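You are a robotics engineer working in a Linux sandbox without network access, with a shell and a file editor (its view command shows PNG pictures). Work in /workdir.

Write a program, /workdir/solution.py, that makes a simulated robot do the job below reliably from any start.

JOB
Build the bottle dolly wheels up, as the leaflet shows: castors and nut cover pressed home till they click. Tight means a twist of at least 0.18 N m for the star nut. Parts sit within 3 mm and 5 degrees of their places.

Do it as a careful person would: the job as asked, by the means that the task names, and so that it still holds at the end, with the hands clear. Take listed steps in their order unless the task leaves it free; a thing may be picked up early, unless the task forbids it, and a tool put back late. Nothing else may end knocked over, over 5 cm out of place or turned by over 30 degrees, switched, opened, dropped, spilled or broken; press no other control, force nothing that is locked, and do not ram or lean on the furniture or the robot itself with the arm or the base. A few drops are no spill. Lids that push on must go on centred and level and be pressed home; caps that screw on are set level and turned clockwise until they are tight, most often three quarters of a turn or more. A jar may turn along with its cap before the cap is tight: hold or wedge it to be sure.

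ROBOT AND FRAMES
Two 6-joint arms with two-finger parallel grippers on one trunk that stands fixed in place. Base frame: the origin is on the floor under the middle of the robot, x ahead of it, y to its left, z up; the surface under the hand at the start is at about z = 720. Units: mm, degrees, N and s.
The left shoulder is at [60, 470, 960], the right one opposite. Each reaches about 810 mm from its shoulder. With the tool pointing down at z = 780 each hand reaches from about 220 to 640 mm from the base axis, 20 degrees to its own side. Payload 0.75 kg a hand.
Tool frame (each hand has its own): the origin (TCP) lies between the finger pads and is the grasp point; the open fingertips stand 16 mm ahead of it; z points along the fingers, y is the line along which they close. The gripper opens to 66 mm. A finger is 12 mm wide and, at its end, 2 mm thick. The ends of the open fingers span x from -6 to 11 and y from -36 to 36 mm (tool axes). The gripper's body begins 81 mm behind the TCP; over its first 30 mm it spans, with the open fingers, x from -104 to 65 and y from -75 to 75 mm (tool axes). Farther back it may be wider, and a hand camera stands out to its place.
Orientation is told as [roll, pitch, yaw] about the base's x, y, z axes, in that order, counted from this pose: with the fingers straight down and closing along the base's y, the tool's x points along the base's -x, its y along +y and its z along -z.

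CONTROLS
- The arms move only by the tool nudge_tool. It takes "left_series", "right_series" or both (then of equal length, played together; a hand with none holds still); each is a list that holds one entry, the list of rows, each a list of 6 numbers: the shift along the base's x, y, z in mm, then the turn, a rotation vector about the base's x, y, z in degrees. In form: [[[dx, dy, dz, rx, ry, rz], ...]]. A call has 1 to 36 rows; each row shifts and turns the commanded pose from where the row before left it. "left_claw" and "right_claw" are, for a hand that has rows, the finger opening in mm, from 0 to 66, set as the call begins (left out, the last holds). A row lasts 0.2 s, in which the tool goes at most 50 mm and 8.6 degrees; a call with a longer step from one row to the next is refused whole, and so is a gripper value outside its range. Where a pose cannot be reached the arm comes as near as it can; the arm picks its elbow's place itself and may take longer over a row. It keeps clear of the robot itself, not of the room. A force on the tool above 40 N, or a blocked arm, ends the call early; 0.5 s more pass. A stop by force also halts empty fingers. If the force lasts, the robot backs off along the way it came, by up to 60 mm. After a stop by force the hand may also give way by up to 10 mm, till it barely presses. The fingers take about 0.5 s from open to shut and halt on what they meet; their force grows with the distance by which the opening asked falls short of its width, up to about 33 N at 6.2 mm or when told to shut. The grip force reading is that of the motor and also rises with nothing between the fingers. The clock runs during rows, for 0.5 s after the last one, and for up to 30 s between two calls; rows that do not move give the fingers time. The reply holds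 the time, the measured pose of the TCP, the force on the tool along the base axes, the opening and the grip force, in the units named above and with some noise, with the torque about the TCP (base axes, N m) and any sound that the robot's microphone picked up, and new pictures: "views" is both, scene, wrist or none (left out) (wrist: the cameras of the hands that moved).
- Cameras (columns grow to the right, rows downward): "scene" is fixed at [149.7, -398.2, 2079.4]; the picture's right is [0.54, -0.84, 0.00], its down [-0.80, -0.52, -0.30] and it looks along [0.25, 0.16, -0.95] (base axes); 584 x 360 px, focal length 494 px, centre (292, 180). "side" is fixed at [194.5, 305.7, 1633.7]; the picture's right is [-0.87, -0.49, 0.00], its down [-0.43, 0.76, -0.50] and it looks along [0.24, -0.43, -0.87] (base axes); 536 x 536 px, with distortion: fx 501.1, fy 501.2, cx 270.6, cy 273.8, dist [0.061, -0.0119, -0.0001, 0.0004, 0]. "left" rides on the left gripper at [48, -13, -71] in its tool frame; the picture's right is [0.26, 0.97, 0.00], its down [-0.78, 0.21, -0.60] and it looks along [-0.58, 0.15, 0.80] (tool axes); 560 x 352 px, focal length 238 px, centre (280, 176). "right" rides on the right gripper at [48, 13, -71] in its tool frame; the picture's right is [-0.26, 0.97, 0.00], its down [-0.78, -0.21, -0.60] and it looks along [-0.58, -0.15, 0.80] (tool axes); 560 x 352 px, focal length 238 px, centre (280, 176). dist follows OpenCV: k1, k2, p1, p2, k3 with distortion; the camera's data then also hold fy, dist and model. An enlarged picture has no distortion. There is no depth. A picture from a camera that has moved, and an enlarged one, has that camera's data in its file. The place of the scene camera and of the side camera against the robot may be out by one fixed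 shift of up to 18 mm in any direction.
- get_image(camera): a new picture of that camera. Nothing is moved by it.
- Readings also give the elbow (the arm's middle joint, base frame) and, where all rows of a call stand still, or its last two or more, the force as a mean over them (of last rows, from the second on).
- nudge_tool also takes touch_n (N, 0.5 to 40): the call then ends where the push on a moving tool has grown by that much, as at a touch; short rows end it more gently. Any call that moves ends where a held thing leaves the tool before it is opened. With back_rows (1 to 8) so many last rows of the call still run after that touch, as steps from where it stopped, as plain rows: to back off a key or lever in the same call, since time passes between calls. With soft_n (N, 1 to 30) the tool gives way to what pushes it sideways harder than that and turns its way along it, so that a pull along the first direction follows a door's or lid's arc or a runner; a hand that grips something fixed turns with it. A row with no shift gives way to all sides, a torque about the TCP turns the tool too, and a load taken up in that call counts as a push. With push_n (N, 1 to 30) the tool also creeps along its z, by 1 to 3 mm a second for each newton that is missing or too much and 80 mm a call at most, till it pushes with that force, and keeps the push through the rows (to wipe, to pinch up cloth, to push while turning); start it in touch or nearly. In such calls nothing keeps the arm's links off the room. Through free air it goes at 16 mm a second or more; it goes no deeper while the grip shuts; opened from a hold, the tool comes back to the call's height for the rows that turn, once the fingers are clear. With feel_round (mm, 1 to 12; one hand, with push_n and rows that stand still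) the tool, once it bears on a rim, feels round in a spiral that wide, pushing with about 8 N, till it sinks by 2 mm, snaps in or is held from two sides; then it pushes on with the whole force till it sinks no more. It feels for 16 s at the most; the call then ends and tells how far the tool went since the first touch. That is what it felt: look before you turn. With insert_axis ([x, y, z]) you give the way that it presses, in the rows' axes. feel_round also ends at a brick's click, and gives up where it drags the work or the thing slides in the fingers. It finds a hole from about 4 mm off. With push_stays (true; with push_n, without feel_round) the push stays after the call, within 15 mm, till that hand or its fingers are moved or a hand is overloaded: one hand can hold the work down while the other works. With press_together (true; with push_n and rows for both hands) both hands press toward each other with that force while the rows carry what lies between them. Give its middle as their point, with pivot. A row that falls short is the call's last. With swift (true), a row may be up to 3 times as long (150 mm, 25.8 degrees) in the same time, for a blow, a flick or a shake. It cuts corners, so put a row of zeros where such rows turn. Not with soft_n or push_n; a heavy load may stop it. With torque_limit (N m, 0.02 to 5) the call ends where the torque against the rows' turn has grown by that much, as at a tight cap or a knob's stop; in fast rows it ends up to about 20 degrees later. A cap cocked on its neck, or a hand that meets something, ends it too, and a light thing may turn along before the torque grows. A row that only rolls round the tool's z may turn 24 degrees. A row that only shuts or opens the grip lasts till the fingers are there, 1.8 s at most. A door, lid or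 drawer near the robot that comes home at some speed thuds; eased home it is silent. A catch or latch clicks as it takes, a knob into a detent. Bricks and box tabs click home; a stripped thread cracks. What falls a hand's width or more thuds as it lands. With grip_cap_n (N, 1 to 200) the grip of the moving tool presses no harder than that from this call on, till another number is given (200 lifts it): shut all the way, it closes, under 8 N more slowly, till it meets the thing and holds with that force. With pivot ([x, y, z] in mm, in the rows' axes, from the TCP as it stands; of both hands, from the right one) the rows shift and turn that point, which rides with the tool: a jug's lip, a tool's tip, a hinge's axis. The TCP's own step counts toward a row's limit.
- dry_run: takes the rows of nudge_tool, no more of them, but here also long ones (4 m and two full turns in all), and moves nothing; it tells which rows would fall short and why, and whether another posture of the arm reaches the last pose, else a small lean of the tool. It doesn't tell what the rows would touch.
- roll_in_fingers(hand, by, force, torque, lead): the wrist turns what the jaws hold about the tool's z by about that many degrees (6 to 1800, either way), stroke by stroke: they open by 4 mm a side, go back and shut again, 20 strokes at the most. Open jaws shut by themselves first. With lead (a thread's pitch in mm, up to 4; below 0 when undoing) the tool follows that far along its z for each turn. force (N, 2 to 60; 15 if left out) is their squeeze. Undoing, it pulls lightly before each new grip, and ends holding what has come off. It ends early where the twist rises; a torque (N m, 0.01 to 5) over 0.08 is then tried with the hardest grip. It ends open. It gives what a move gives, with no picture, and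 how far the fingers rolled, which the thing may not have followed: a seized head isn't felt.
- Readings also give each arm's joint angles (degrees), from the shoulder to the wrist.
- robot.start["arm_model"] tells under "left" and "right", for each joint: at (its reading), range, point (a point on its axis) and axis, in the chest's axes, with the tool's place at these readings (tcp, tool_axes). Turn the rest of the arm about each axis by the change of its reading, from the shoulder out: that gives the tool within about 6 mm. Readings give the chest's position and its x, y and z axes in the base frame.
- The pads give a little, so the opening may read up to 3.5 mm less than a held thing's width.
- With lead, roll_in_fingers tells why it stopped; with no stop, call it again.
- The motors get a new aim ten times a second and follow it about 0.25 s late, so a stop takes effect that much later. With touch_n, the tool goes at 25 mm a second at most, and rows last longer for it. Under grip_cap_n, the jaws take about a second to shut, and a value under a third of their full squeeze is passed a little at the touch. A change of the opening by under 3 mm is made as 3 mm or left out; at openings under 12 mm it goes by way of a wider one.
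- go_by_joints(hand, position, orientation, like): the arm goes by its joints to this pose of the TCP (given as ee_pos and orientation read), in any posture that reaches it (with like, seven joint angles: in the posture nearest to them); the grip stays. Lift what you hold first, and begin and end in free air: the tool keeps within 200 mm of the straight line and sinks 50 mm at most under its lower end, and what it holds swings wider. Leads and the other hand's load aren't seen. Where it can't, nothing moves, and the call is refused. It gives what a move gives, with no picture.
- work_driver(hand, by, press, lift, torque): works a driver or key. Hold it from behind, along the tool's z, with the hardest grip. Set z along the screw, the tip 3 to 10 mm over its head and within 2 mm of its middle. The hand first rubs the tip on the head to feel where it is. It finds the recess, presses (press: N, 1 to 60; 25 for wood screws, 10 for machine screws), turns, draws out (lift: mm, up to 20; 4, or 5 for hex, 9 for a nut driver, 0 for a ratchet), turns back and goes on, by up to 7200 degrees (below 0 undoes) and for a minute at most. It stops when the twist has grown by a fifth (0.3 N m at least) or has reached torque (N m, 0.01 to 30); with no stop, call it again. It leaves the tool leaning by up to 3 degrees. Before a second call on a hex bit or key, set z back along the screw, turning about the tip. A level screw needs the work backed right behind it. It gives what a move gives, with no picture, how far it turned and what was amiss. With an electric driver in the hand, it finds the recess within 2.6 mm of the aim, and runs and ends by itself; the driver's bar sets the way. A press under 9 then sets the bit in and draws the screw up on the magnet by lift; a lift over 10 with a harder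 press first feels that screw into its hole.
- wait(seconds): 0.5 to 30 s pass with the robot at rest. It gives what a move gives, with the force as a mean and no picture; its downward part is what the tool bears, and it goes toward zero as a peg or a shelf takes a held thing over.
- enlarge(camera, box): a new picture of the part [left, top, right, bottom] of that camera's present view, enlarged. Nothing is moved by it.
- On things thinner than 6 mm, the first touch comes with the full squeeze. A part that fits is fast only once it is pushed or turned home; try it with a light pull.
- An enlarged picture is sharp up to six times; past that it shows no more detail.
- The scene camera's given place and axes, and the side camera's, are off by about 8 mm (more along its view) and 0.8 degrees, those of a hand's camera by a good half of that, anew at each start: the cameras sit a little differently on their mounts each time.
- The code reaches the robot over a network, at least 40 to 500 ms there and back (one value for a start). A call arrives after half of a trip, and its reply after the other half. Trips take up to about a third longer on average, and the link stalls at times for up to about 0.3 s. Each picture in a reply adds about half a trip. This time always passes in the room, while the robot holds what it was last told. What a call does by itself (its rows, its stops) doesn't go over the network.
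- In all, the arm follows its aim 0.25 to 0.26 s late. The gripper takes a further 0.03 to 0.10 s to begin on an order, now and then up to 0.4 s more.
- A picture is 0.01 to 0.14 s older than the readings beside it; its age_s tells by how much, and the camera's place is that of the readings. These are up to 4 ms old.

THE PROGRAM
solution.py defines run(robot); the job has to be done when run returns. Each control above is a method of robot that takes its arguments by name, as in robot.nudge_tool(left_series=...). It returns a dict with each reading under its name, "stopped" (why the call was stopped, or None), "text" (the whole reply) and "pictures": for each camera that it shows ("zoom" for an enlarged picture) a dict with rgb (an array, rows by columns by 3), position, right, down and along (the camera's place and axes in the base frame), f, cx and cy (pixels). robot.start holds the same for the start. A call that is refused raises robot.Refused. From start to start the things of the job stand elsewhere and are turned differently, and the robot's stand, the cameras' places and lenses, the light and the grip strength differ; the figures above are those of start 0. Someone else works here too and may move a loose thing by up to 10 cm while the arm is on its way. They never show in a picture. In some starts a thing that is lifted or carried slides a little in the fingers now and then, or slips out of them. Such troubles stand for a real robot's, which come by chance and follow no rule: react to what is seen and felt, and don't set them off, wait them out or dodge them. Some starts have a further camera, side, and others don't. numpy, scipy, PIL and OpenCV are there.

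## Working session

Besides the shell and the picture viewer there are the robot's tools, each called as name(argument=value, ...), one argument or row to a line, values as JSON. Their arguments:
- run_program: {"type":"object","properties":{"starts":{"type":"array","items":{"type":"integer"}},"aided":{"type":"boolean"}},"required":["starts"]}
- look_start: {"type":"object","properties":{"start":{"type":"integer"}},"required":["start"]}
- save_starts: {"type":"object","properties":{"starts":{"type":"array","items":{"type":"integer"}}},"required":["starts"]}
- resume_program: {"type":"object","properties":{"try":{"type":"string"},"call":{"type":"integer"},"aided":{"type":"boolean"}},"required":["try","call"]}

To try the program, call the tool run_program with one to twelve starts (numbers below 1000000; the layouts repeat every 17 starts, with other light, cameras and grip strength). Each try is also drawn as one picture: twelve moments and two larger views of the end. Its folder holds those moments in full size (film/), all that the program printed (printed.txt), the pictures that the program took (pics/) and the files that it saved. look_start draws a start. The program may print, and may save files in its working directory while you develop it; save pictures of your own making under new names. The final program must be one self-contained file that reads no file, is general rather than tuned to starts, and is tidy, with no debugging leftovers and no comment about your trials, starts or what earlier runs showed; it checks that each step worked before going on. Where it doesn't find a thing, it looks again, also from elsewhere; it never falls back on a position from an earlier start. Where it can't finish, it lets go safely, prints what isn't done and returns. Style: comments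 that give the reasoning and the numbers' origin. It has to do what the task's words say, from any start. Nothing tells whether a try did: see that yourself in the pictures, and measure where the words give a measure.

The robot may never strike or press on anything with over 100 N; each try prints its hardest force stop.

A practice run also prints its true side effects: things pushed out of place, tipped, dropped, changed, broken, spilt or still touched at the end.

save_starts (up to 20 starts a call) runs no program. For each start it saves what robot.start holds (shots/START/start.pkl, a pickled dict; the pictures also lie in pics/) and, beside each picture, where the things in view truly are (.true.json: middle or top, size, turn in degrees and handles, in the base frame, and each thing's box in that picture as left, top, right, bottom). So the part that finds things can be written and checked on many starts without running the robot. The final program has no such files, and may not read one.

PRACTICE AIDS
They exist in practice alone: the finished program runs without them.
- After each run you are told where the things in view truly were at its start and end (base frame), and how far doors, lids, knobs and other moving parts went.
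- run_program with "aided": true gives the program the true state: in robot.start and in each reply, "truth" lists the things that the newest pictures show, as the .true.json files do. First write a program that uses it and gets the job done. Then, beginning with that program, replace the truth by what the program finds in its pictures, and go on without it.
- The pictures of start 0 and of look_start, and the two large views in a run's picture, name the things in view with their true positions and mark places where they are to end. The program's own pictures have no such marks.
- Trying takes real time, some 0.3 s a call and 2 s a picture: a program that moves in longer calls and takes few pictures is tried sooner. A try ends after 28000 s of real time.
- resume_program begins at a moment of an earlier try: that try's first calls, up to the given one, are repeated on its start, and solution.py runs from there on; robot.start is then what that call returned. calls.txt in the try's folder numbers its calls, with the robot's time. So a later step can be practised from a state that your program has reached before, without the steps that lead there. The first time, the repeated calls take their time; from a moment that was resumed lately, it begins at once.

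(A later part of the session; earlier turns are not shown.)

```bash
cd /workdir; cat src/e_hand.py src/f_bench.py
```

```text
# ---------------------------------------------------------------------------------------------
# The arms. Link lengths and joint ranges are those of robot.start["arm_model"].
# ---------------------------------------------------------------------------------------------

SHOULDERS = {'left': np.array([60.0, 470.0, 960.0]), 'right': np.array([60.0, -470.0, 960.0])}
UPPER_ARM, FOREARM_LENGTH, HAND_LENGTH = np.array([60.0, 0.0, 300.0]), 300.0, 199.7
# The ranges less a margin, which also keeps the elbow and the wrist from standing straight.
LOWEST, HIGHEST = np.array([-120, -45, 26, -150, 14, -171]), np.array([120, 67, 150, 150, 120, 171])
# How far each joint trails its aim because of friction, as measured in free air.
PLAY = np.array([0.22, 0.6, 0.45, 0.14, 0.12, 0.3])
STIFFNESS = np.array([60, 265, 227, 10, 37, 10])  # N m per radian


class Setback(Exception):
    """A step did not work; it may be worth another attempt."""


class Dropped(Setback):
    """The hand no longer has what it held."""


class Lost(Setback):
    """A thing is not to be seen near its last place."""

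    def __init__(self, thing):
        super().__init__(f'the {thing.kind.name} is no longer at its place')
        self.thing = thing


def forearm(side, q):
    """The forearm's pose, with its origin at the wrist."""
    upper = rz(q[..., 0]) @ ry(q[..., 1])
    lower = upper @ ry(q[..., 2])
    return pose(SHOULDERS[side] + upper @ UPPER_ARM + lower[..., 2] * FOREARM_LENGTH, lower)


def forward(side, q):
    wrist = pose(axes=rz(q[..., 3]) @ ry(q[..., 4]) @ rz(q[..., 5]))
    return forearm(side, q) @ wrist @ pose([0, 0, HAND_LENGTH])


def inverse(side, t):
    """The joint angles, elbow up and wrist bent down, for tool poses. Where a pose is too far,
    the elbow comes out straight, which is outside its range."""
    w = t[..., :3, 3] - t[..., :3, 2] * HAND_LENGTH - SHOULDERS[side]
    upper, kink = np.linalg.norm(UPPER_ARM), np.arctan2(UPPER_ARM[0], UPPER_ARM[2])
    cosine = (np.sum(w * w, -1) - upper ** 2 - FOREARM_LENGTH ** 2) / (2 * upper * FOREARM_LENGTH)
    bend = np.arccos(np.clip(cosine, -1, 1))
    pitch = (np.arctan2(np.hypot(w[..., 0], w[..., 1]), w[..., 2])
             - np.arctan2(FOREARM_LENGTH * np.sin(bend), upper + FOREARM_LENGTH * np.cos(bend)))
    a, b, c = heading(w), np.degrees(pitch - kink), np.degrees(bend + kink)
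    m = np.swapaxes(rz(a) @ ry(b + c), -1, -2) @ t[..., :3, :3]
    return np.stack([a, b, c, heading(m[..., 2]), np.degrees(np.arccos(np.clip(m[..., 2, 2], -1, 1))),
                     heading(m[..., 2, :] * [-1, 1, 1])], -1)


def sag(q):
    """How far its own weight bends the shoulder and the elbow, as measured in free air."""
    upper, lower = np.sin(np.radians([q[1] + 11, q[1] + q[2]]))
    return np.array([0, 0.9 * upper + 0.42 * lower, 0.47 * lower, 0, 0, 0])


def bend(side, q, force):
    """How far beyond a posture the joints must aim for the tool to push with a force there."""
    levers = (forward(side, q + 0.01 * np.eye(6)) - forward(side, q))[:, :3, 3] / np.radians(0.01)
    return np.degrees(levers @ force / 1000 / STIFFNESS)


def strain(q):
    """A cost for postures near the ends of the joints' ranges; infinite beyond them."""
    room = np.minimum(q - LOWEST, HIGHEST - q) / [10, 8, 16, 30, 20, 12]
    return np.where((room > 0).all(-1), np.sum(np.clip(1 - room, 0, 1) ** 2, -1), np.inf)


class Hand:
    """One arm. q is what its joints read; the true angles are q + offsets, and base is a
    shift that makes it agree with the other arm. aim is the posture that its motors were last
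    given, from which the next rows are counted."""

    def __init__(self, robot, side):
        self.robot, self.side = robot, side
        self.offsets, self.base = np.zeros(6), np.zeros(3)
        # The thing in the fingers, its pose in the tool's frame, and its width between them.
        self.load, self.hold, self.girth = None, None, 0.0
        self.take(robot.start)
        self.aim, self.opening = self.q - sag(self.q), self.width
        self.lens = robot.start['pictures'][side]
        self.given_mount = inv(forward(side, self.q)) @ camera_pose(self.lens)
        self.mount = self.given_mount

    def take(self, reply):
        """Takes over the readings of a reply."""
        axes = Rotation.from_euler('xyz', reply[self.side + '_orientation'], degrees=True).as_matrix()
        self.read(pose(reply[self.side + '_ee_pos'], axes @ DOWN_AXES))
        self.width = reply[self.side + '_grip_width']
        self.force = np.array(reply[self.side + '_wrist_force'])
        self.moment = np.array(reply[self.side + '_moment'])
        self.stopped, self.text = reply.get('stopped'), reply.get('text', '')

    def read(self, tool):
        self.q = inverse(self.side, tool)
        if self.load:
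            self.load.pose = self.tool @ self.hold

    @property
    def tool(self):
        return self.tool_at(self.q)

    def tool_at(self, q):
        return shifted(forward(self.side, q + self.offsets), self.base)

    def joints(self, tool):
        return inverse(self.side, shifted(tool, -self.base)) - self.offsets

    def strain(self, tool):
        q = self.joints(tool)
        return np.where(q[..., 2] + self.offsets[2] > 22, strain(q), np.inf)

    def play(self, aims, rest=0, opening=None, **options):
        """Sends the motors through these aims, then holds still for some rows. Returns whether
        all rows ran."""
        poses = forward(self.side, np.array([self.aim, *aims]))
        rows = [np.round(offset(b, a, np.zeros(3)), 4).tolist() for a, b in zip(poses, poses[1:])]
        rows += [[0.0] * 6] * rest
        if opening is not None:
            self.opening = options[self.side + '_claw'] = float(np.clip(opening, 0, 66))
        for first in range(0, len(rows), 36):
            self.take(self.robot.nudge_tool(**{self.side + '_series': [rows[first:first + 36]]}, **options))
            if self.stopped:
                self.aim = self.q - sag(self.q)
                return False
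        self.aim = np.array([self.aim, *aims])[-1]
        return True

    def in_rows(self, aims, pace):
        """These aims with as many more between them as keep the rows within pace mm, and within
        the 8.6 degrees that a row may turn."""
        rows = [self.aim]
        for aim in aims:
            last = rows[-1]
            for count in itertools.count(1):
                part = np.linspace(last, aim, count + 1)
                poses = forward(self.side, part)
                turns = Rotation.from_matrix(poses[1:, :3, :3] @ np.swapaxes(poses[:-1, :3, :3], 1, 2))
                if (np.linalg.norm(np.diff(poses[:, :3, 3], axis=0), axis=1).max() <= pace
                        and np.degrees(turns.magnitude().max()) <= min(8.4, 2 + pace / 3)):
                    break
            rows += list(part[1:])
        return rows[1:]

    def follow(self, path, pace=45.0, rest=0, opening=None):
        """Goes through these postures in free air, aiming off by each joint's sag and play."""
        aims, last, lead = [], self.q, np.clip((self.aim + sag(self.q) - self.q) / PLAY, -1, 1)
        for q in path:
            lead = np.clip(lead + (q - last) / 0.15, -1, 1)
            aims.append(q - sag(q) + lead * PLAY)
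            last = q
        self.check(self.play(self.in_rows(aims, pace), rest, opening))
        # In free air the true aim is within the play of the reading; this keeps the count honest.
        self.aim = np.clip(self.aim, *(self.q - sag(self.q) + side * 1.3 * PLAY for side in (-1, 1)))

    def check(self, completed):
        if self.load and self.width < self.girth - 6:
            raise Dropped(f'the {self.load.kind.name} left the fingers')
        if not completed:
            raise Setback(f'the {self.side} hand was stopped: {self.stopped}')

    def straight(self, tool, step=25.0):
        """The postures along a straight line from here to a pose."""
        change = offset(tool, self.tool, np.zeros(3))
        count = int(max(np.linalg.norm(change[:3]) / step, np.linalg.norm(change[3:]) / 7)) + 1
        return [self.joints(moved(self.tool, change * k / count, np.zeros(3))) for k in range(1, count + 1)]

    def shift(self, *steps, pace=8.0, rest=1, **options):
        """Shifts the aim without turning it. Against something, each mm gives about a newton."""
        poses, at = [], forward(self.side, self.aim)
        for step in steps:
            count = int(np.linalg.norm(step) / pace) + 1
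            poses += [shifted(at, np.multiply(step, k / count)) for k in range(1, count + 1)]
            at = poses[-1]
        return self.play(inverse(self.side, np.array(poses)), rest, **options)

    def relax(self):
        """Aims at where the hand is, so that it neither pushes nor jumps when it lets go."""
        self.play(self.in_rows([self.q - sag(self.q)], 8.0), 1)

    def press(self, tool, *forces):
        """Pushes with each force in turn, at a pose where something holds the tool back. Aiming
        the tool deeper would also tilt it, as the shoulder gives more than the wrist; so each
        joint aims ahead by its own share."""
        q = self.joints(tool)
        aims = [q - sag(q) + bend(self.side, q, force) for force in forces]
        return self.play(self.in_rows(aims, 6.0), 2)

    def line_up(self, tool, way, distance, point=(0, 0, 0), within=0.5):
        """Gets ready to move a point of the tool into this pose, along way, from a distance.
        Returns the steps that then remain.

        Friction lets a joint stop some mm off, and swallows a small step back whole; but a
        joint follows even tiny steps onward. So the hand stops short in three directions (round
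        the waist, away from the shoulder, round the shoulder) and creeps up by its readings."""
        goal = self.joints(tool)
        outward = unit(forearm(self.side, goal)[:3, 3] - SHOULDERS[self.side])
        if -0.15 < way @ outward < 0:  # rather bend the way a little than make the elbow turn back
            way = unit(way - outward * (way @ outward))
        sideways = unit(np.cross(UP, outward))
        onward = np.array([sideways, outward, np.cross(sideways, outward)])
        onward *= np.where(onward @ way > -0.02, 1, -1)[:, None]
        start = shifted(tool, -way * distance)
        goal = self.joints(shifted(start, -np.dot([3, 2.5, 3], onward)))
        lead = np.sign(self.joints(shifted(self.tool_at(goal), onward.T @ [1, 1, 0.1])) - goal) * PLAY * [1, 1, 1, 0, 1, 0]
        aim = forward(self.side, goal - sag(goal) + lead)
        back = forearm(self.side, goal - 2.6 * lead)[:3, 3] - forearm(self.side, goal)[:3, 3]
        for attempt in range(4):
            far, near, end = inverse(self.side, np.array([shifted(aim, back * k) for k in (1, 0.2, 0)]))
            self.check(self.play([*self.in_rows([far], 25.0), far, near, end], 1))
            skew = offset(start, self.tool, point)[3:]
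            if attempt < 2 and np.linalg.norm(skew) > 0.9:  # turns go in steps of over half a degree
                aim = moved(aim, np.r_[0, 0, 0, skew], point)
                continue
            for creep in range(5):
                ahead = onward @ offset(start, self.tool, point)[:3]
                step = 0.8 * np.maximum(ahead, 0) @ onward
                if ahead[:2].min() < -within * (1 + attempt / 2) and attempt < 3:
                    aim = shifted(aim, 1.5 * np.minimum(ahead, 0) @ onward)
                    break
                if ahead[:2].max() < 2.5 * within and ahead[2] < 3 or creep == 4:
                    step -= way * (way @ step)
                    left = way @ offset(tool, self.tool, point)[:3]
                    return [step + way * min(left, 1), way * max(left - 1, 0)]
                self.check(self.shift(step, pace=4))

    def grip(self, opening, **options):
        self.play([], 1, opening, **options)

    def fingers(self, tool=None, opening=None):
        tool, opening = self.tool if tool is None else tool, self.width if opening is None else opening
        return [(finger, tool @ pose([0, side * opening / 2, 0])) for finger, side in zip(FINGERS, (1, -1))]

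    def body(self, q):
        return [(PALM, self.tool_at(q)), (FOREARM, shifted(forearm(self.side, q + self.offsets), self.base))]

    def picture(self, points):
        """A picture from this hand's camera, enlarged about these points. Its data tell the
        present pose."""
        data = enlarged(self.robot, self.side, self.lens, self.tool @ self.mount, points)
        self.read(camera_pose(data) @ inv(self.given_mount))
        return Picture(data, self.tool @ self.mount, self.fingers())


def enlarged(robot, name, lens, camera, points):
    """The part of a camera's view that holds these points. Enlarged pictures are free of
    distortion and stay sharp up to six times."""
    size, v = np.array(lens['rgb'].shape[1::-1], float), place(inv(camera), points)
    pixels = np.clip(v[:, :2] / np.maximum(v[:, 2:], 5) * lens['f'] + [lens['cx'], lens['cy']], 0, size)
    half = size / 2 * np.clip(np.max(np.ptp(pixels, axis=0) / size), 1 / 6, 1)
    middle = np.clip((pixels.min(0) + pixels.max(0)) / 2, half, size - half)
    reply = robot.enlarge(camera=name, box=np.r_[middle - half, middle + half].round(1).tolist())
    return reply['pictures']['zoom']


# ---------------------------------------------------------------------------------------------
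# The bench: what is known to be where, and moving the hands among it.
# ---------------------------------------------------------------------------------------------

PARKED = {'left': np.array([40.0, -25, 115, 0, 80, 0]), 'right': np.array([-40.0, -25, 115, 0, 80, 0])}
ROOM = 20.0  # kept free in travel, where the hand lags and cuts corners


class Thing:
    def __init__(self, kind, where):
        self.kind, self.shape, self.pose = kind, kind.shape, where

    @property
    def centre(self):
        return place(self.pose, self.shape.centre)

    @property
    def tilt(self):
        return angle_between(self.pose[:3, 2], UP)

    def surround(self, reach):
        """Points that span the thing and this much round it."""
        corners = box((-reach, reach), (-reach, reach), (0,))
        return (place(self.pose, self.shape.hull)[:, None] + corners).reshape(-1, 3)


def travel_time(a, b):
    """Roughly, in seconds: the wrist turns by 42 degrees a second, the big joints by 25."""
    return np.max(np.abs(a - b) / [25, 25, 30, 42, 42, 42], -1)


class Bench:
    def __init__(self, robot):
        self.robot = robot
        self.left, self.right = Hand(robot, 'left'), Hand(robot, 'right')
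        self.things = []
        self.wall = None
        # Until the parts are known, the hands keep above the tallest: a castor in its block.
        self.floor = TABLE + 78

    def other(self, hand):
        return self.left if hand is self.right else self.right

    def all(self, kind):
        return [thing for thing in self.things if thing.kind is kind]

    def obstacles(self, hand, ignore=()):
        other = self.other(hand)
        fixed = [(ROBOT_DECK, pose())] + ([] if self.wall is None else [(WALL, self.wall)])
        return ([(t.shape, t.pose) for t in self.things if t is not hand.load and t not in ignore]
                + fixed + other.fingers() + other.body(other.q))

    def gap(self, parts, obstacles, limit=ROOM):
        """The least distance of these (shape, pose) pairs from the table and the obstacles."""
        points = np.vstack([place(where, shape.skin) for shape, where in parts])
        limit = min(limit, points[:, 2].min() - self.floor)
        for shape, where in obstacles:
            if any(np.linalg.norm(place(at, part.centre) - place(where, shape.centre))
                   < part.radius + shape.radius + limit for part, at in parts):
                limit = shape.distance(place(inv(where), points), limit)
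        return limit

    def room(self, hand, q, opening=None, ignore=(), loaded=True):
        tool = hand.tool_at(q)
        parts = hand.fingers(tool, opening) + hand.body(q)
        if loaded and hand.load:
            parts.append((hand.load.shape, tool @ hand.hold))
        return self.gap(parts, self.obstacles(hand, ignore))

    def passes(self, hand, stops, opening):
        """Whether the way through these postures has full room, except near its tight ends."""
        path = np.vstack([np.linspace(a, b, int(travel_time(a, b) * 10) + 2)[1:] for a, b in zip(stops, stops[1:])])
        tips = hand.tool_at(path)[:, :3, 3]
        needed = np.full(len(path), ROOM - 0.1)
        for end in (stops[0], stops[-1]):
            away = np.linalg.norm(tips - hand.tool_at(end)[:3, 3], axis=1)
            needed = np.minimum(needed, self.room(hand, end, opening) - 2 + 0.2 * away)
        return all(self.room(hand, q, opening) >= least for q, least in zip(path, needed))

    def detours(self, hand, goal):
        def raised(q, height):
            tool = hand.tool_at(q)
            inward = unit((SHOULDERS[hand.side] - tool[:3, 3]) * [1, 1, 0])
            ways = [shifted(tool, height * (UP + share * inward)) for share in (0, 0.3, 0.7)]
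            return [hand.joints(way) for way in ways if np.isfinite(hand.strain(way))][:1]

        yield []
        for height in (30, 70, 130, 200):
            up, down = raised(hand.q, height), raised(goal, height)
            yield from (up, down, up + down)
        yield raised(hand.q, 100) + [PARKED[hand.side]] + raised(goal, 100)

    def go(self, hand, goal, rest=0, opening=None):
        """Takes a hand to a posture by the shortest way that is free."""
        widest = max(hand.width, opening or 0)
        for stops in self.detours(hand, goal):
            if self.passes(hand, [hand.q, *stops, goal], widest):
                return hand.follow([*stops, goal], rest=rest, opening=opening)
        raise Setback(f'the {hand.side} hand has no free way')

    def park(self, *hands):
        for hand in hands:
            if travel_time(hand.q, PARKED[hand.side]) > 0.2:
                self.go(hand, PARKED[hand.side])
```

```bash
cd /workdir; cat src/d_vision.py src/g_look.py
```

```text
# ---------------------------------------------------------------------------------------------
# Vision: parts are found by matching their models' edges and colours to a picture.
# ---------------------------------------------------------------------------------------------

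def ramp(value, low, high):
    return np.clip((value - low) / (high - low), 0, 1)


def camera_pose(data):
    u, _, v = np.linalg.svd(np.array([data['right'], data['down'], data['along']]).T)
    return pose(data['position'], u @ v)


def sample(image, pixels):
    pixels = pixels.astype(np.float32)
    return cv2.remap(image, pixels[..., 0], pixels[..., 1], cv2.INTER_LINEAR,
                     borderMode=cv2.BORDER_REPLICATE)


class View:
    """A camera's lens and pose, and the (shape, pose) pairs that may be in the way of what is
    looked for."""

    def __init__(self, data, camera, blockers=()):
        self.pose, self.blockers = camera, list(blockers)
        self.f, self.centre = data['f'], np.array([data['cx'], data['cy']]) - 0.5
        self.size = np.array(data['rgb'].shape[1::-1])

    def project(self, points):
        v = (points - self.pose[:3, 3]) @ self.pose[:3, :3]
        return v[..., :2] / np.maximum(v[..., 2:], 1e-3) * self.f + self.centre

    def shows(self, points):
        """Which of the points are in the frame and not hidden."""
        pixels = self.project(points)
        free = ((pixels > 3) & (pixels < self.size - 4)).all(1)
        for shape, where in self.blockers:
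            back = inv(where)
            free[free] = ~shape.hides(place(back, self.pose[:3, 3]), place(back, points[free]), 0.8)
        return free

    def scale(self, point):
        """Pixels per mm at a point."""
        return self.f / max((point - self.pose[:3, 3]) @ self.pose[:3, 2], 1)


class Picture(View):
    """A view with its undistorted image."""

    def __init__(self, data, camera, blockers=()):
        super().__init__(data, camera, blockers)
        self.rgb = data['rgb']
        # On a log scale an edge is as strong in shade as in sunlight.
        self.log = cv2.GaussianBlur(np.log(self.rgb.astype(np.float32) + 25), (0, 0), 0.8)

    def colours(self):
        """For each paint, how well each pixel suits it. The ranges overlap generously, for the
        light's colour and strength vary."""
        r, g, b = np.moveaxis(cv2.GaussianBlur(self.rgb.astype(np.float32) + 8, (0, 0), 0.8), 2, 0)
        warmth, gold, light = (r - b) / (r + b), (g - b) / (g + b), (r + g + b) / 3
        neutral = ramp(warmth, 0.30, 0.20) * ramp(warmth, -0.22, -0.12)
        return {'yellow': ramp(gold + 0.12 * ramp(r, 225, 255), 0.21, 0.31) * ramp(r, 70, 110),  # glare pales it
                'blue': ramp(warmth, -0.10, -0.22) * ramp(gold, -0.02, -0.07),
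                'brown': ramp(warmth, 0.10, 0.18) * ramp(gold, 0.34, 0.26),
                'dark': ramp(light, 115, 80) * ramp(np.abs(warmth), 0.36, 0.24),
                'tyre': neutral * ramp(light, 45, 70) * ramp(light, 190, 150),
                'grey': neutral * ramp(light, 60, 95)}

    def behind(self, blockers):
        """The same picture, knowing of more things in the way."""
        picture = copy.copy(self)
        picture.colours, picture.blockers = self.colours, self.blockers + list(blockers)
        return picture


def offset(a, b, centre):
    """Shift and turn, about the body's point centre, that take pose b to pose a."""
    return np.r_[place(a, centre) - place(b, centre), rotvec(a[:3, :3] @ b[:3, :3].T)]


def moved(t, step, centre):
    return shifted(turned(t, step[3:], place(t, centre)), step[:3])


class Sighting:
    """A fitted pose. edges and colour are the shares of the visible edges and surface that the
    picture bears out, seen is the share of the edges that were in view, and information is the
    inverse covariance of the pose that the picture alone gives."""

    def __init__(self, where, edges=0.0, colour=0.0, seen=0.0, information=None):
        self.pose, self.edges, self.colour, self.seen = where, edges, colour, seen
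        self.information = information

    @property
    def score(self):
        return (2 * self.edges + self.colour) / 3


def edge_evidence(picture, shape, where, reach):
    """Searches across each visible model edge for steps in brightness. Returns the places of
    the steps (pixels), their strengths (0 to 1), how a change of pose moves each edge, each
    sample's length in pixels, and the share of the edges in view."""
    index = shape.visible_edges(place(inv(where), picture.pose[:3, 3]))
    free = picture.shows(place(where, shape.points[index]))
    seen = shape.lengths[index][free].sum() / max(shape.lengths[index].sum(), 1e-9)
    index = index[free]
    if len(index) < 12:
        return None
    points = place(where, shape.points[index])
    pixels = picture.project(points)
    along = (picture.project(points + 0.1 * shape.tangents[index] @ where[:3, :3].T) - pixels) * 10
    lengths, along = np.linalg.norm(along, axis=1) * shape.lengths[index], unit(along)
    across = along[:, ::-1] * [1, -1]
    steps = np.arange(-reach - 2, reach + 3)
    line = pixels[:, None] + steps[:, None] * across[:, None]
    profile = sum(sample(picture.log, line + k * along[:, None]) for k in (-1.5, 0, 1.5)) / 3
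    slope = np.linalg.norm(profile[:, 2:] - profile[:, :-2], axis=2) / 2
    a, b, c = slope[:, :-2], slope[:, 1:-1], slope[:, 2:]
    peak = (b > a) & (b >= c)
    places = steps[2:-2] + peak * 0.5 * (a - c) / np.minimum(a - 2 * b + c, -1e-9)
    strengths = peak * b ** 2 / (b ** 2 + 0.03 ** 2)  # 0.03 a pixel is well over the grain
    v = place(inv(picture.pose), points)
    pull = np.c_[across, -np.sum(across * v[:, :2], 1) / v[:, 2]] * picture.f / v[:, 2:]
    pull = pull @ picture.pose[:3, :3].T
    jacobian = np.c_[pull, np.radians(np.cross(points - place(where, shape.centre), pull))]
    return places, strengths, jacobian, lengths, seen


def colour_match(picture, shape, where):
    index = shape.visible_skin(place(inv(where), picture.pose[:3, 3]))
    index = index[picture.shows(place(where, shape.skin[index]))]
    pixels = picture.project(place(where, shape.skin[index]))
    shares, weights = [0.0], [1e-3]
    for paint, suits in picture.colours.items():
        own = pixels[shape.skin_colours[index] == paint]
        if len(own):
            shares.append(sample(suits, own[None]).mean())
            weights.append(len(own) ** 0.5)  # small patches tell as much as they can
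    return np.average(shares, weights=weights)


def fit(picture, shape, where, spread, prior=None, capture=4.0):
    """Fits a pose to the picture's edges, from at most about capture mm off. The edges pull
    first from afar and then from ever nearer. spread is the doubt about the prior pose: six
    standard deviations along and about the base's axes, or a covariance."""
    prior = where if prior is None else prior
    spread = np.asarray(spread, float)
    stiffness = np.diag(spread ** -2) if spread.ndim == 1 else np.linalg.inv(spread)
    widest = np.clip(capture * picture.scale(place(where, shape.centre)) / 1.5, 1.5, 14)
    for width in np.geomspace(widest, 1.0, 2 + int(np.log(widest) / np.log(1.7))):
        evidence = edge_evidence(picture, shape, where, int(2.5 * width + 2))
        if evidence is None:
            return Sighting(where)
        places, strengths, jacobian, lengths, seen = evidence
        pull_back, step = stiffness @ offset(prior, where, shape.centre), np.zeros(6)
        for _ in range(6):
            votes = strengths * np.exp(-0.5 * ((places - (jacobian @ step)[:, None]) / width) ** 2)
            total = votes.sum(1)
            # Errors along an edge go together: count one measurement for every 20 pixels.
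            weights = total / (total + 0.3) * lengths / 20 / (0.7 * width) ** 2
            information = jacobian.T @ (jacobian * weights[:, None])
            targets = np.sum(votes * places, 1) / (total + 1e-9)
            step = np.linalg.solve(information + stiffness, jacobian.T @ (weights * targets) + pull_back)
        where = moved(where, step, shape.centre)
    support = (strengths * np.exp(-0.5 * ((places - (jacobian @ step)[:, None]) / 1.2) ** 2)).max(1)
    return Sighting(where, np.average(support, weights=lengths) / shape.crispness,
                    colour_match(picture, shape, where), seen, information)


def plan_features(picture, centre, height, half, grain):
    """The picture as seen on a level plane at this height, in cells of grain mm: eight layers
    for edges by their direction, then one for each paint."""
    ticks = np.arange(-half, half + 1) * grain
    grid = np.stack([*np.meshgrid(ticks + centre[0], ticks + centre[1], indexing='ij'),
                     np.full((len(ticks),) * 2, height)], -1)
    pixels = picture.project(grid)
    blur = max(0.3, 0.4 * grain * picture.scale(np.r_[centre[:2], height]))
    plan = sample(cv2.GaussianBlur(picture.log, (0, 0), blur), pixels)
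    gx, gy = cv2.Sobel(plan, -1, 0, 1) / 8, cv2.Sobel(plan, -1, 1, 0) / 8
    energy = np.sum(gx * gx + gy * gy, 2) + 0.04 ** 2
    c, s = np.sum(gx * gx - gy * gy, 2) / energy, np.sum(2 * gx * gy, 2) / energy
    edges = [np.maximum(c * np.cos(a) + s * np.sin(a), 0) ** 2 for a in np.arange(8) * np.pi / 4]
    edges = np.array([cv2.GaussianBlur(cv2.dilate(e.astype(np.float32), None), (0, 0), 0.8) for e in edges])
    paints = [sample(cv2.GaussianBlur(p, (0, 0), blur), pixels) for p in picture.colours.values()]
    # Print and clutter have edges in all directions, so only the excess in one direction counts.
    layers = np.concatenate([1.5 * (edges - 0.7 * edges.mean(0)), paints]).astype(np.float32)
    coarse = grid[::4, ::4]
    free = picture.shows(coarse.reshape(-1, 3)).reshape(coarse.shape[:2])
    hidden = ~np.kron(free, np.ones((4, 4), bool))[:len(ticks), :len(ticks)]
    layers[:8, hidden], layers[8:, hidden] = 0.15, 0.3
    return layers


def template(picture, shape, where, height, grain):
    """The layers, cells (from the shape's centre) and weights at which plan_features should be
    high when the shape has this pose."""
    eye, middle = picture.pose[:3, 3], place(where, shape.centre)
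    edges, skin, paints, weights = shape.sketch(place(inv(where), eye))

    def on_plane(points):
        points = place(where, points)
        return (eye + (points - eye) * (height - eye[2]) / (points[:, 2:] - eye[2]) - middle)[:, :2]

    spots = on_plane(shape.points[edges])
    ways = heading(on_plane(shape.points[edges] + 0.1 * shape.tangents[edges]) - spots) + 90
    layers = np.r_[np.round(ways / 22.5) % 8, 8 + paints].astype(int)
    cells = np.round(np.vstack([spots, on_plane(shape.skin[skin])]) / grain).astype(int)
    return layers, cells, np.r_[np.full(len(edges), 0.6 / len(edges)), 0.4 * weights].astype(np.float32)


def sweep(picture, shape, stances, centre, reach, count):
    """Tries each stance (a pose, of which the turn and height count) at every place within
    reach of centre, and returns the count best as (score, pose)."""
    grain = np.clip(shape.radius / 22, 1.0, 2.5)
    height = np.mean([place(s, shape.centre)[2] for s in stances])
    # One template serves for a tile so small that the view's direction changes by 10 degrees.
    distance = np.linalg.norm(picture.pose[:3, 3] - [*centre[:2], height])
    tiles = int(np.ceil(reach / (0.18 * distance)))
    span = int(np.ceil(reach / tiles / grain / 2)) * 2
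    rim = int(2.2 * shape.radius / grain)
    half = span + rim
    i, j = (a.ravel() for a in np.meshgrid(*[np.arange(-span, span + 1, 2 if reach > 15 else 1)] * 2))
    found = []
    for tile in itertools.product((np.arange(tiles) * 2 + 1 - tiles) * reach / tiles, repeat=2):
        middle = np.r_[np.asarray(centre[:2]) + tile, height]
        corners = middle + box((-span * grain, 0, span * grain), (-span * grain, 0, span * grain), (0,))
        if not picture.shows(corners).any():
            continue
        layers, side = plan_features(picture, middle, height, half, grain).ravel(), 2 * half + 1
        best, which, poses = np.full(len(i), -1.0), np.zeros(len(i), int), []
        for k, stance in enumerate(stances):
            poses.append(shifted(stance, [*(middle - place(stance, shape.centre))[:2], 0]))
            kinds, cells, weights = template(picture, shape, poses[-1], height, grain)
            cells = np.clip(cells, -rim, rim) + half
            scores = layers[(i * side + j)[:, None] + ((kinds * side + cells[:, 0]) * side + cells[:, 1])] @ weights
            top = scores.argmax()
            found.append((scores[top], shifted(poses[k], [i[top] * grain, j[top] * grain, 0])))
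            which[scores > best], best = k, np.maximum(best, scores)
        for _ in range(count):
            top = best.argmax()
            found.append((best[top], shifted(poses[which[top]], [i[top] * grain, j[top] * grain, 0])))
            best[np.hypot(i - i[top], j - j[top]) * grain < 14] = -1
    return sorted(found, key=lambda f: -f[0])


# ---------------------------------------------------------------------------------------------
# Looking for things: first with the scene camera, then closely with a hand's.
# ---------------------------------------------------------------------------------------------

# The tool's turns that are tried for a look. What lies ahead on the tool's axis shows between the
# fingertips.
VIEW_AXES = np.array([rz(yaw) @ ry(lean) @ rx(roll) @ DOWN_AXES for yaw in range(-180, 180, 15)
                      for lean in range(-48, 37, 12) for roll in range(-30, 31, 15)])
# Doubts about a pose, along and about the base's axes: of a thing that may lie anyhow, and of one
# that stands flat.
LOOSE, STANDING = np.array([10, 10, 6, 10, 10, 15.0]), np.array([10, 10, 3, 1, 1, 15.0])
# Squares (x, y, reach) that cover the table as far as the hands can get.
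FIELD = [(x, y, 135) for y in (-530, -260, 10, 280) for x in (340, 610)]
LEAST_SEEN = 0.25  # the share of a thing's edges that must be in view


def convincing(sighting):
    """Right fits bear out some 75 % of the edges, wrong ones 55 % at the most."""
    return sighting.edges + sighting.colour / 4 > 0.78 and sighting.colour > 0.3 and sighting.seen > LEAST_SEEN


class Lookout(Bench):
    def __init__(self, robot):
        super().__init__(robot)
        self.scene = camera_pose(robot.start['pictures']['scene'])

    def overhead(self, points):
        """A picture from the scene camera, enlarged about these points."""
        data = enlarged(self.robot, 'scene', self.robot.start['pictures']['scene'], self.scene, points)
        hands = [part for hand in (self.left, self.right) for part in hand.body(hand.q) + hand.fingers()]
        return Picture(data, self.scene, hands + [(ROBOT_DECK, pose())])

    def in_the_way(self, picture, centre, radius, subject=None):
        """The known things that may hide some of a ball from the camera."""
        ray = unit(picture.pose[:3, 3] - centre)
        return [(t.shape, t.pose) for t in self.things if t is not subject
                and np.linalg.norm(np.cross(t.centre - centre, ray)) < t.shape.radius + radius]

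    def vacant(self, shape, where, subject=None):
        """Whether a shape could be there, without being in a known thing."""
        core = place(where, thinned(shape.skin, 200))
        return all(np.mean(t.shape.depth(place(inv(t.pose), core)) > -2) < 0.15
                   for t in self.things if t is not subject and t.kind not in (TRAY, RACK)
                   and np.linalg.norm(t.centre - place(where, shape.centre)) < t.shape.radius + shape.radius)

    def examine(self, picture, shape, guesses, spread, subject=None, capture=4.0, free=False):
        """The best fit from some guessed poses; with free, of those clear of all other things."""
        best = Sighting(pose())
        for where in guesses:
            view = picture.behind(self.in_the_way(picture, place(where, shape.centre), shape.radius, subject))
            sighting = fit(view, shape, where, spread, capture=capture)
            if (sighting.score > best.score and sighting.seen > LEAST_SEEN
                    and (not free or self.vacant(shape, sighting.pose, subject))):
                best = sighting
        return best

    def doubt(self, picture, kind, stances):
        """The scene camera is too far off to tell a thing's height, or a slight tilt."""
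        loose = kind is CASTOR or any(s[2, 2] < 0.99 for s in stances)
        distant = [1, 1, 0.1, 1, 1, 1] if loose else [1, 1, 0.1, 0.05, 0.05, 1]
        return (LOOSE if loose else STANDING) * (distant if picture.pose is self.scene else 1)

    def identify(self, picture, thing, reach, stances):
        """Searches round a thing's place for it, in all these stances."""
        shape, spread, guesses = thing.shape, self.doubt(picture, thing.kind, stances), []
        for _, where in sweep(picture, shape, stances, thing.centre, reach, 3)[:200]:
            apart = (offset(where, guess, shape.centre) for guess in guesses)
            if (len(guesses) < 8 and all(np.linalg.norm(a / [6, 6, 6, 20, 20, 20]) > 1 for a in apart)
                    and self.vacant(shape, where, thing)):
                guesses.append(where)
        best = self.examine(picture, shape, guesses, spread, thing, free=True)
        for _ in range(3 * (spread[3] > 1)):  # a fair fit may lie beside a good one
            if 0.48 < best.edges < 0.74:
                guesses = [moved(best.pose, np.r_[0, 0, 0, turn], shape.centre)
                           for turn in np.vstack([np.eye(3), -np.eye(3)]) * 14]
                best = max(best, self.examine(picture, shape, guesses, spread, thing, free=True),
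                           key=lambda s: s.score)
        return best

    def spot(self, eye, kind, stances, square, wanted):
        """Up to so many new things of a kind in a square (x, y, reach), in pictures from an eye.
        A wide picture only proposes places; a close picture of each decides."""
        centre, reach = np.array([*square[:2], TABLE + 20]), square[2]
        around = reach + kind.shape.radius
        picture = eye(centre + box((-around, around), (-around, around), (0,)))
        found, tried = [], []
        few = stances if len(stances) < 200 else stances[:24] + stances[24::5]
        for score, where in sweep(picture, kind.shape, few, centre, reach, wanted + 3):
            thing = Thing(kind, where)
            if score < 0.4 or len(found) == wanted or len(tried) == wanted + 3:
                break
            if (thing.centre[0] > 205 and all(np.linalg.norm(thing.centre - t) > 25 for t in tried)
                    and self.vacant(kind.shape, where)):
                tried.append(thing.centre)
                sighting = self.identify(eye(thing.surround(30)), thing, 25, stances)
                if convincing(sighting):
                    thing.pose = sighting.pose
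                    found.append(thing)
                    self.things.append(thing)
        return found

    def locate(self, hand, thing, thorough=False):
        """Corrects a thing's pose from where the hand is, and returns whether it was found. It
        is expected at its last place, but someone may have moved it by up to 10 cm."""
        kind, picture = thing.kind, hand.picture(thing.surround(15))
        spread = LOOSE if thing.tilt > 5 or kind is CASTOR else STANDING
        best = self.examine(picture, thing.shape, [thing.pose], spread, thing)
        for reach in (20, 110):
            if convincing(best) and not (thorough and reach == 20):
                break
            picture = picture if reach == 20 else hand.picture(thing.surround(reach))
            stances = kind.usual + kind.rare * (thorough and reach == 20)
            best = max(best, self.identify(picture, thing, reach, stances), key=lambda s: s.score)
        if convincing(best):
            thing.pose = kind.nearest_twin(best.pose, thing.pose)
        return convincing(best)

    def locate_neighbours(self, hand, thing):
        """Corrects the poses of what the fingers have to miss when they go for a thing."""
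        picture = hand.picture(thing.surround(70))
        for other in self.things:
            if other is not thing and other.shape.distance(place(inv(other.pose), [thing.centre]), 70) < 70:
                tray = other.kind in (TRAY, RACK)
                view = picture.behind(self.in_the_way(picture, other.centre, other.shape.radius, other))
                sighting = fit(view, other.shape, other.pose, (3, 3, 1, 0.2, 0.2, 1) if tray else (3,) * 6)
                if convincing(sighting) or tray and sighting.edges > 0.5 and sighting.seen > 0.15:
                    other.pose = sighting.pose

    def inspect(self, hand, thing, thorough=False):
        """Goes to look at a thing, if need be from two sides, and returns whether it was found."""
        first = None
        for _ in range(2):
            self.view(hand, thing.centre, 60 + 0.7 * thing.shape.radius, first)
            if self.locate(hand, thing, thorough):
                self.locate_neighbours(hand, thing)
                return True
            first = hand.q
        return False

    def nearer_hand(self, point):
        return self.left if point[1] > 0 else self.right

    def search(self, kind, wanted, likely):
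        """Looks for things of a kind till so many are known: in the likely squares and then all
        over the table, with the scene camera and then with the hands' cameras."""
        everywhere = sorted(FIELD, key=lambda square: np.hypot(*np.subtract(square[:2], likely[0][:2])))
        for by_hand, squares, stances in ((False, likely, kind.usual), (True, likely, kind.usual + kind.rare),
                                          (False, everywhere, kind.usual + kind.rare),
                                          (True, everywhere, kind.usual + kind.rare)):
            for square in squares:
                missing = wanted - len(self.all(kind))
                if missing <= 0:
                    return
                hand = self.nearer_hand(square)
                if by_hand:
                    self.park(self.other(hand))
                    try:
                        self.view(hand, np.array([*square[:2], TABLE]), 220)
                    except Setback:
                        continue
                else:
                    self.park(self.left, self.right)
                self.spot(hand.picture if by_hand else self.overhead, kind, stances, square, missing)
        if len(self.all(kind)) < wanted:
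            raise Setback(f'a {kind.name} is nowhere in sight')

    def viewpoints(self, hand, point, back):
        """Postures for a look at a point from about back mm ahead of the fingers, the best first:
        steep, unstrained, near at hand, and with nothing in the line of sight."""
        backs = np.repeat([back, 1.5 * back, 2.2 * back], len(VIEW_AXES))
        axes = np.tile(VIEW_AXES, (3, 1, 1))
        tools = pose(point - backs[:, None] * axes[:, :, 2], axes)
        postures, eyes = hand.joints(tools), (tools @ hand.mount)[:, :3, 3]
        costs = (hand.strain(tools) + (angle_between(eyes - point, UP) / 25) ** 2
                 + 0.4 * travel_time(postures, hand.q) + 3 * (backs / back - 1))
        for k in np.argsort(costs)[:min(300, np.isfinite(costs).sum())]:
            if self.room(hand, postures[k], 66) >= ROOM:
                yield postures[k]

    def view(self, hand, point, back, unlike=None):
        """Takes a hand where it sees a point, from another side than from the posture unlike."""
        for q in self.viewpoints(hand, point, back):
            if unlike is None or angle_between(*((hand.tool_at(p) @ hand.mount)[:3, 3] - point for p in (q, unlike))) > 20:
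                return self.go(hand, q, 2, None if hand.load else 66)
        raise Setback(f'the {hand.side} hand cannot get a view')
```

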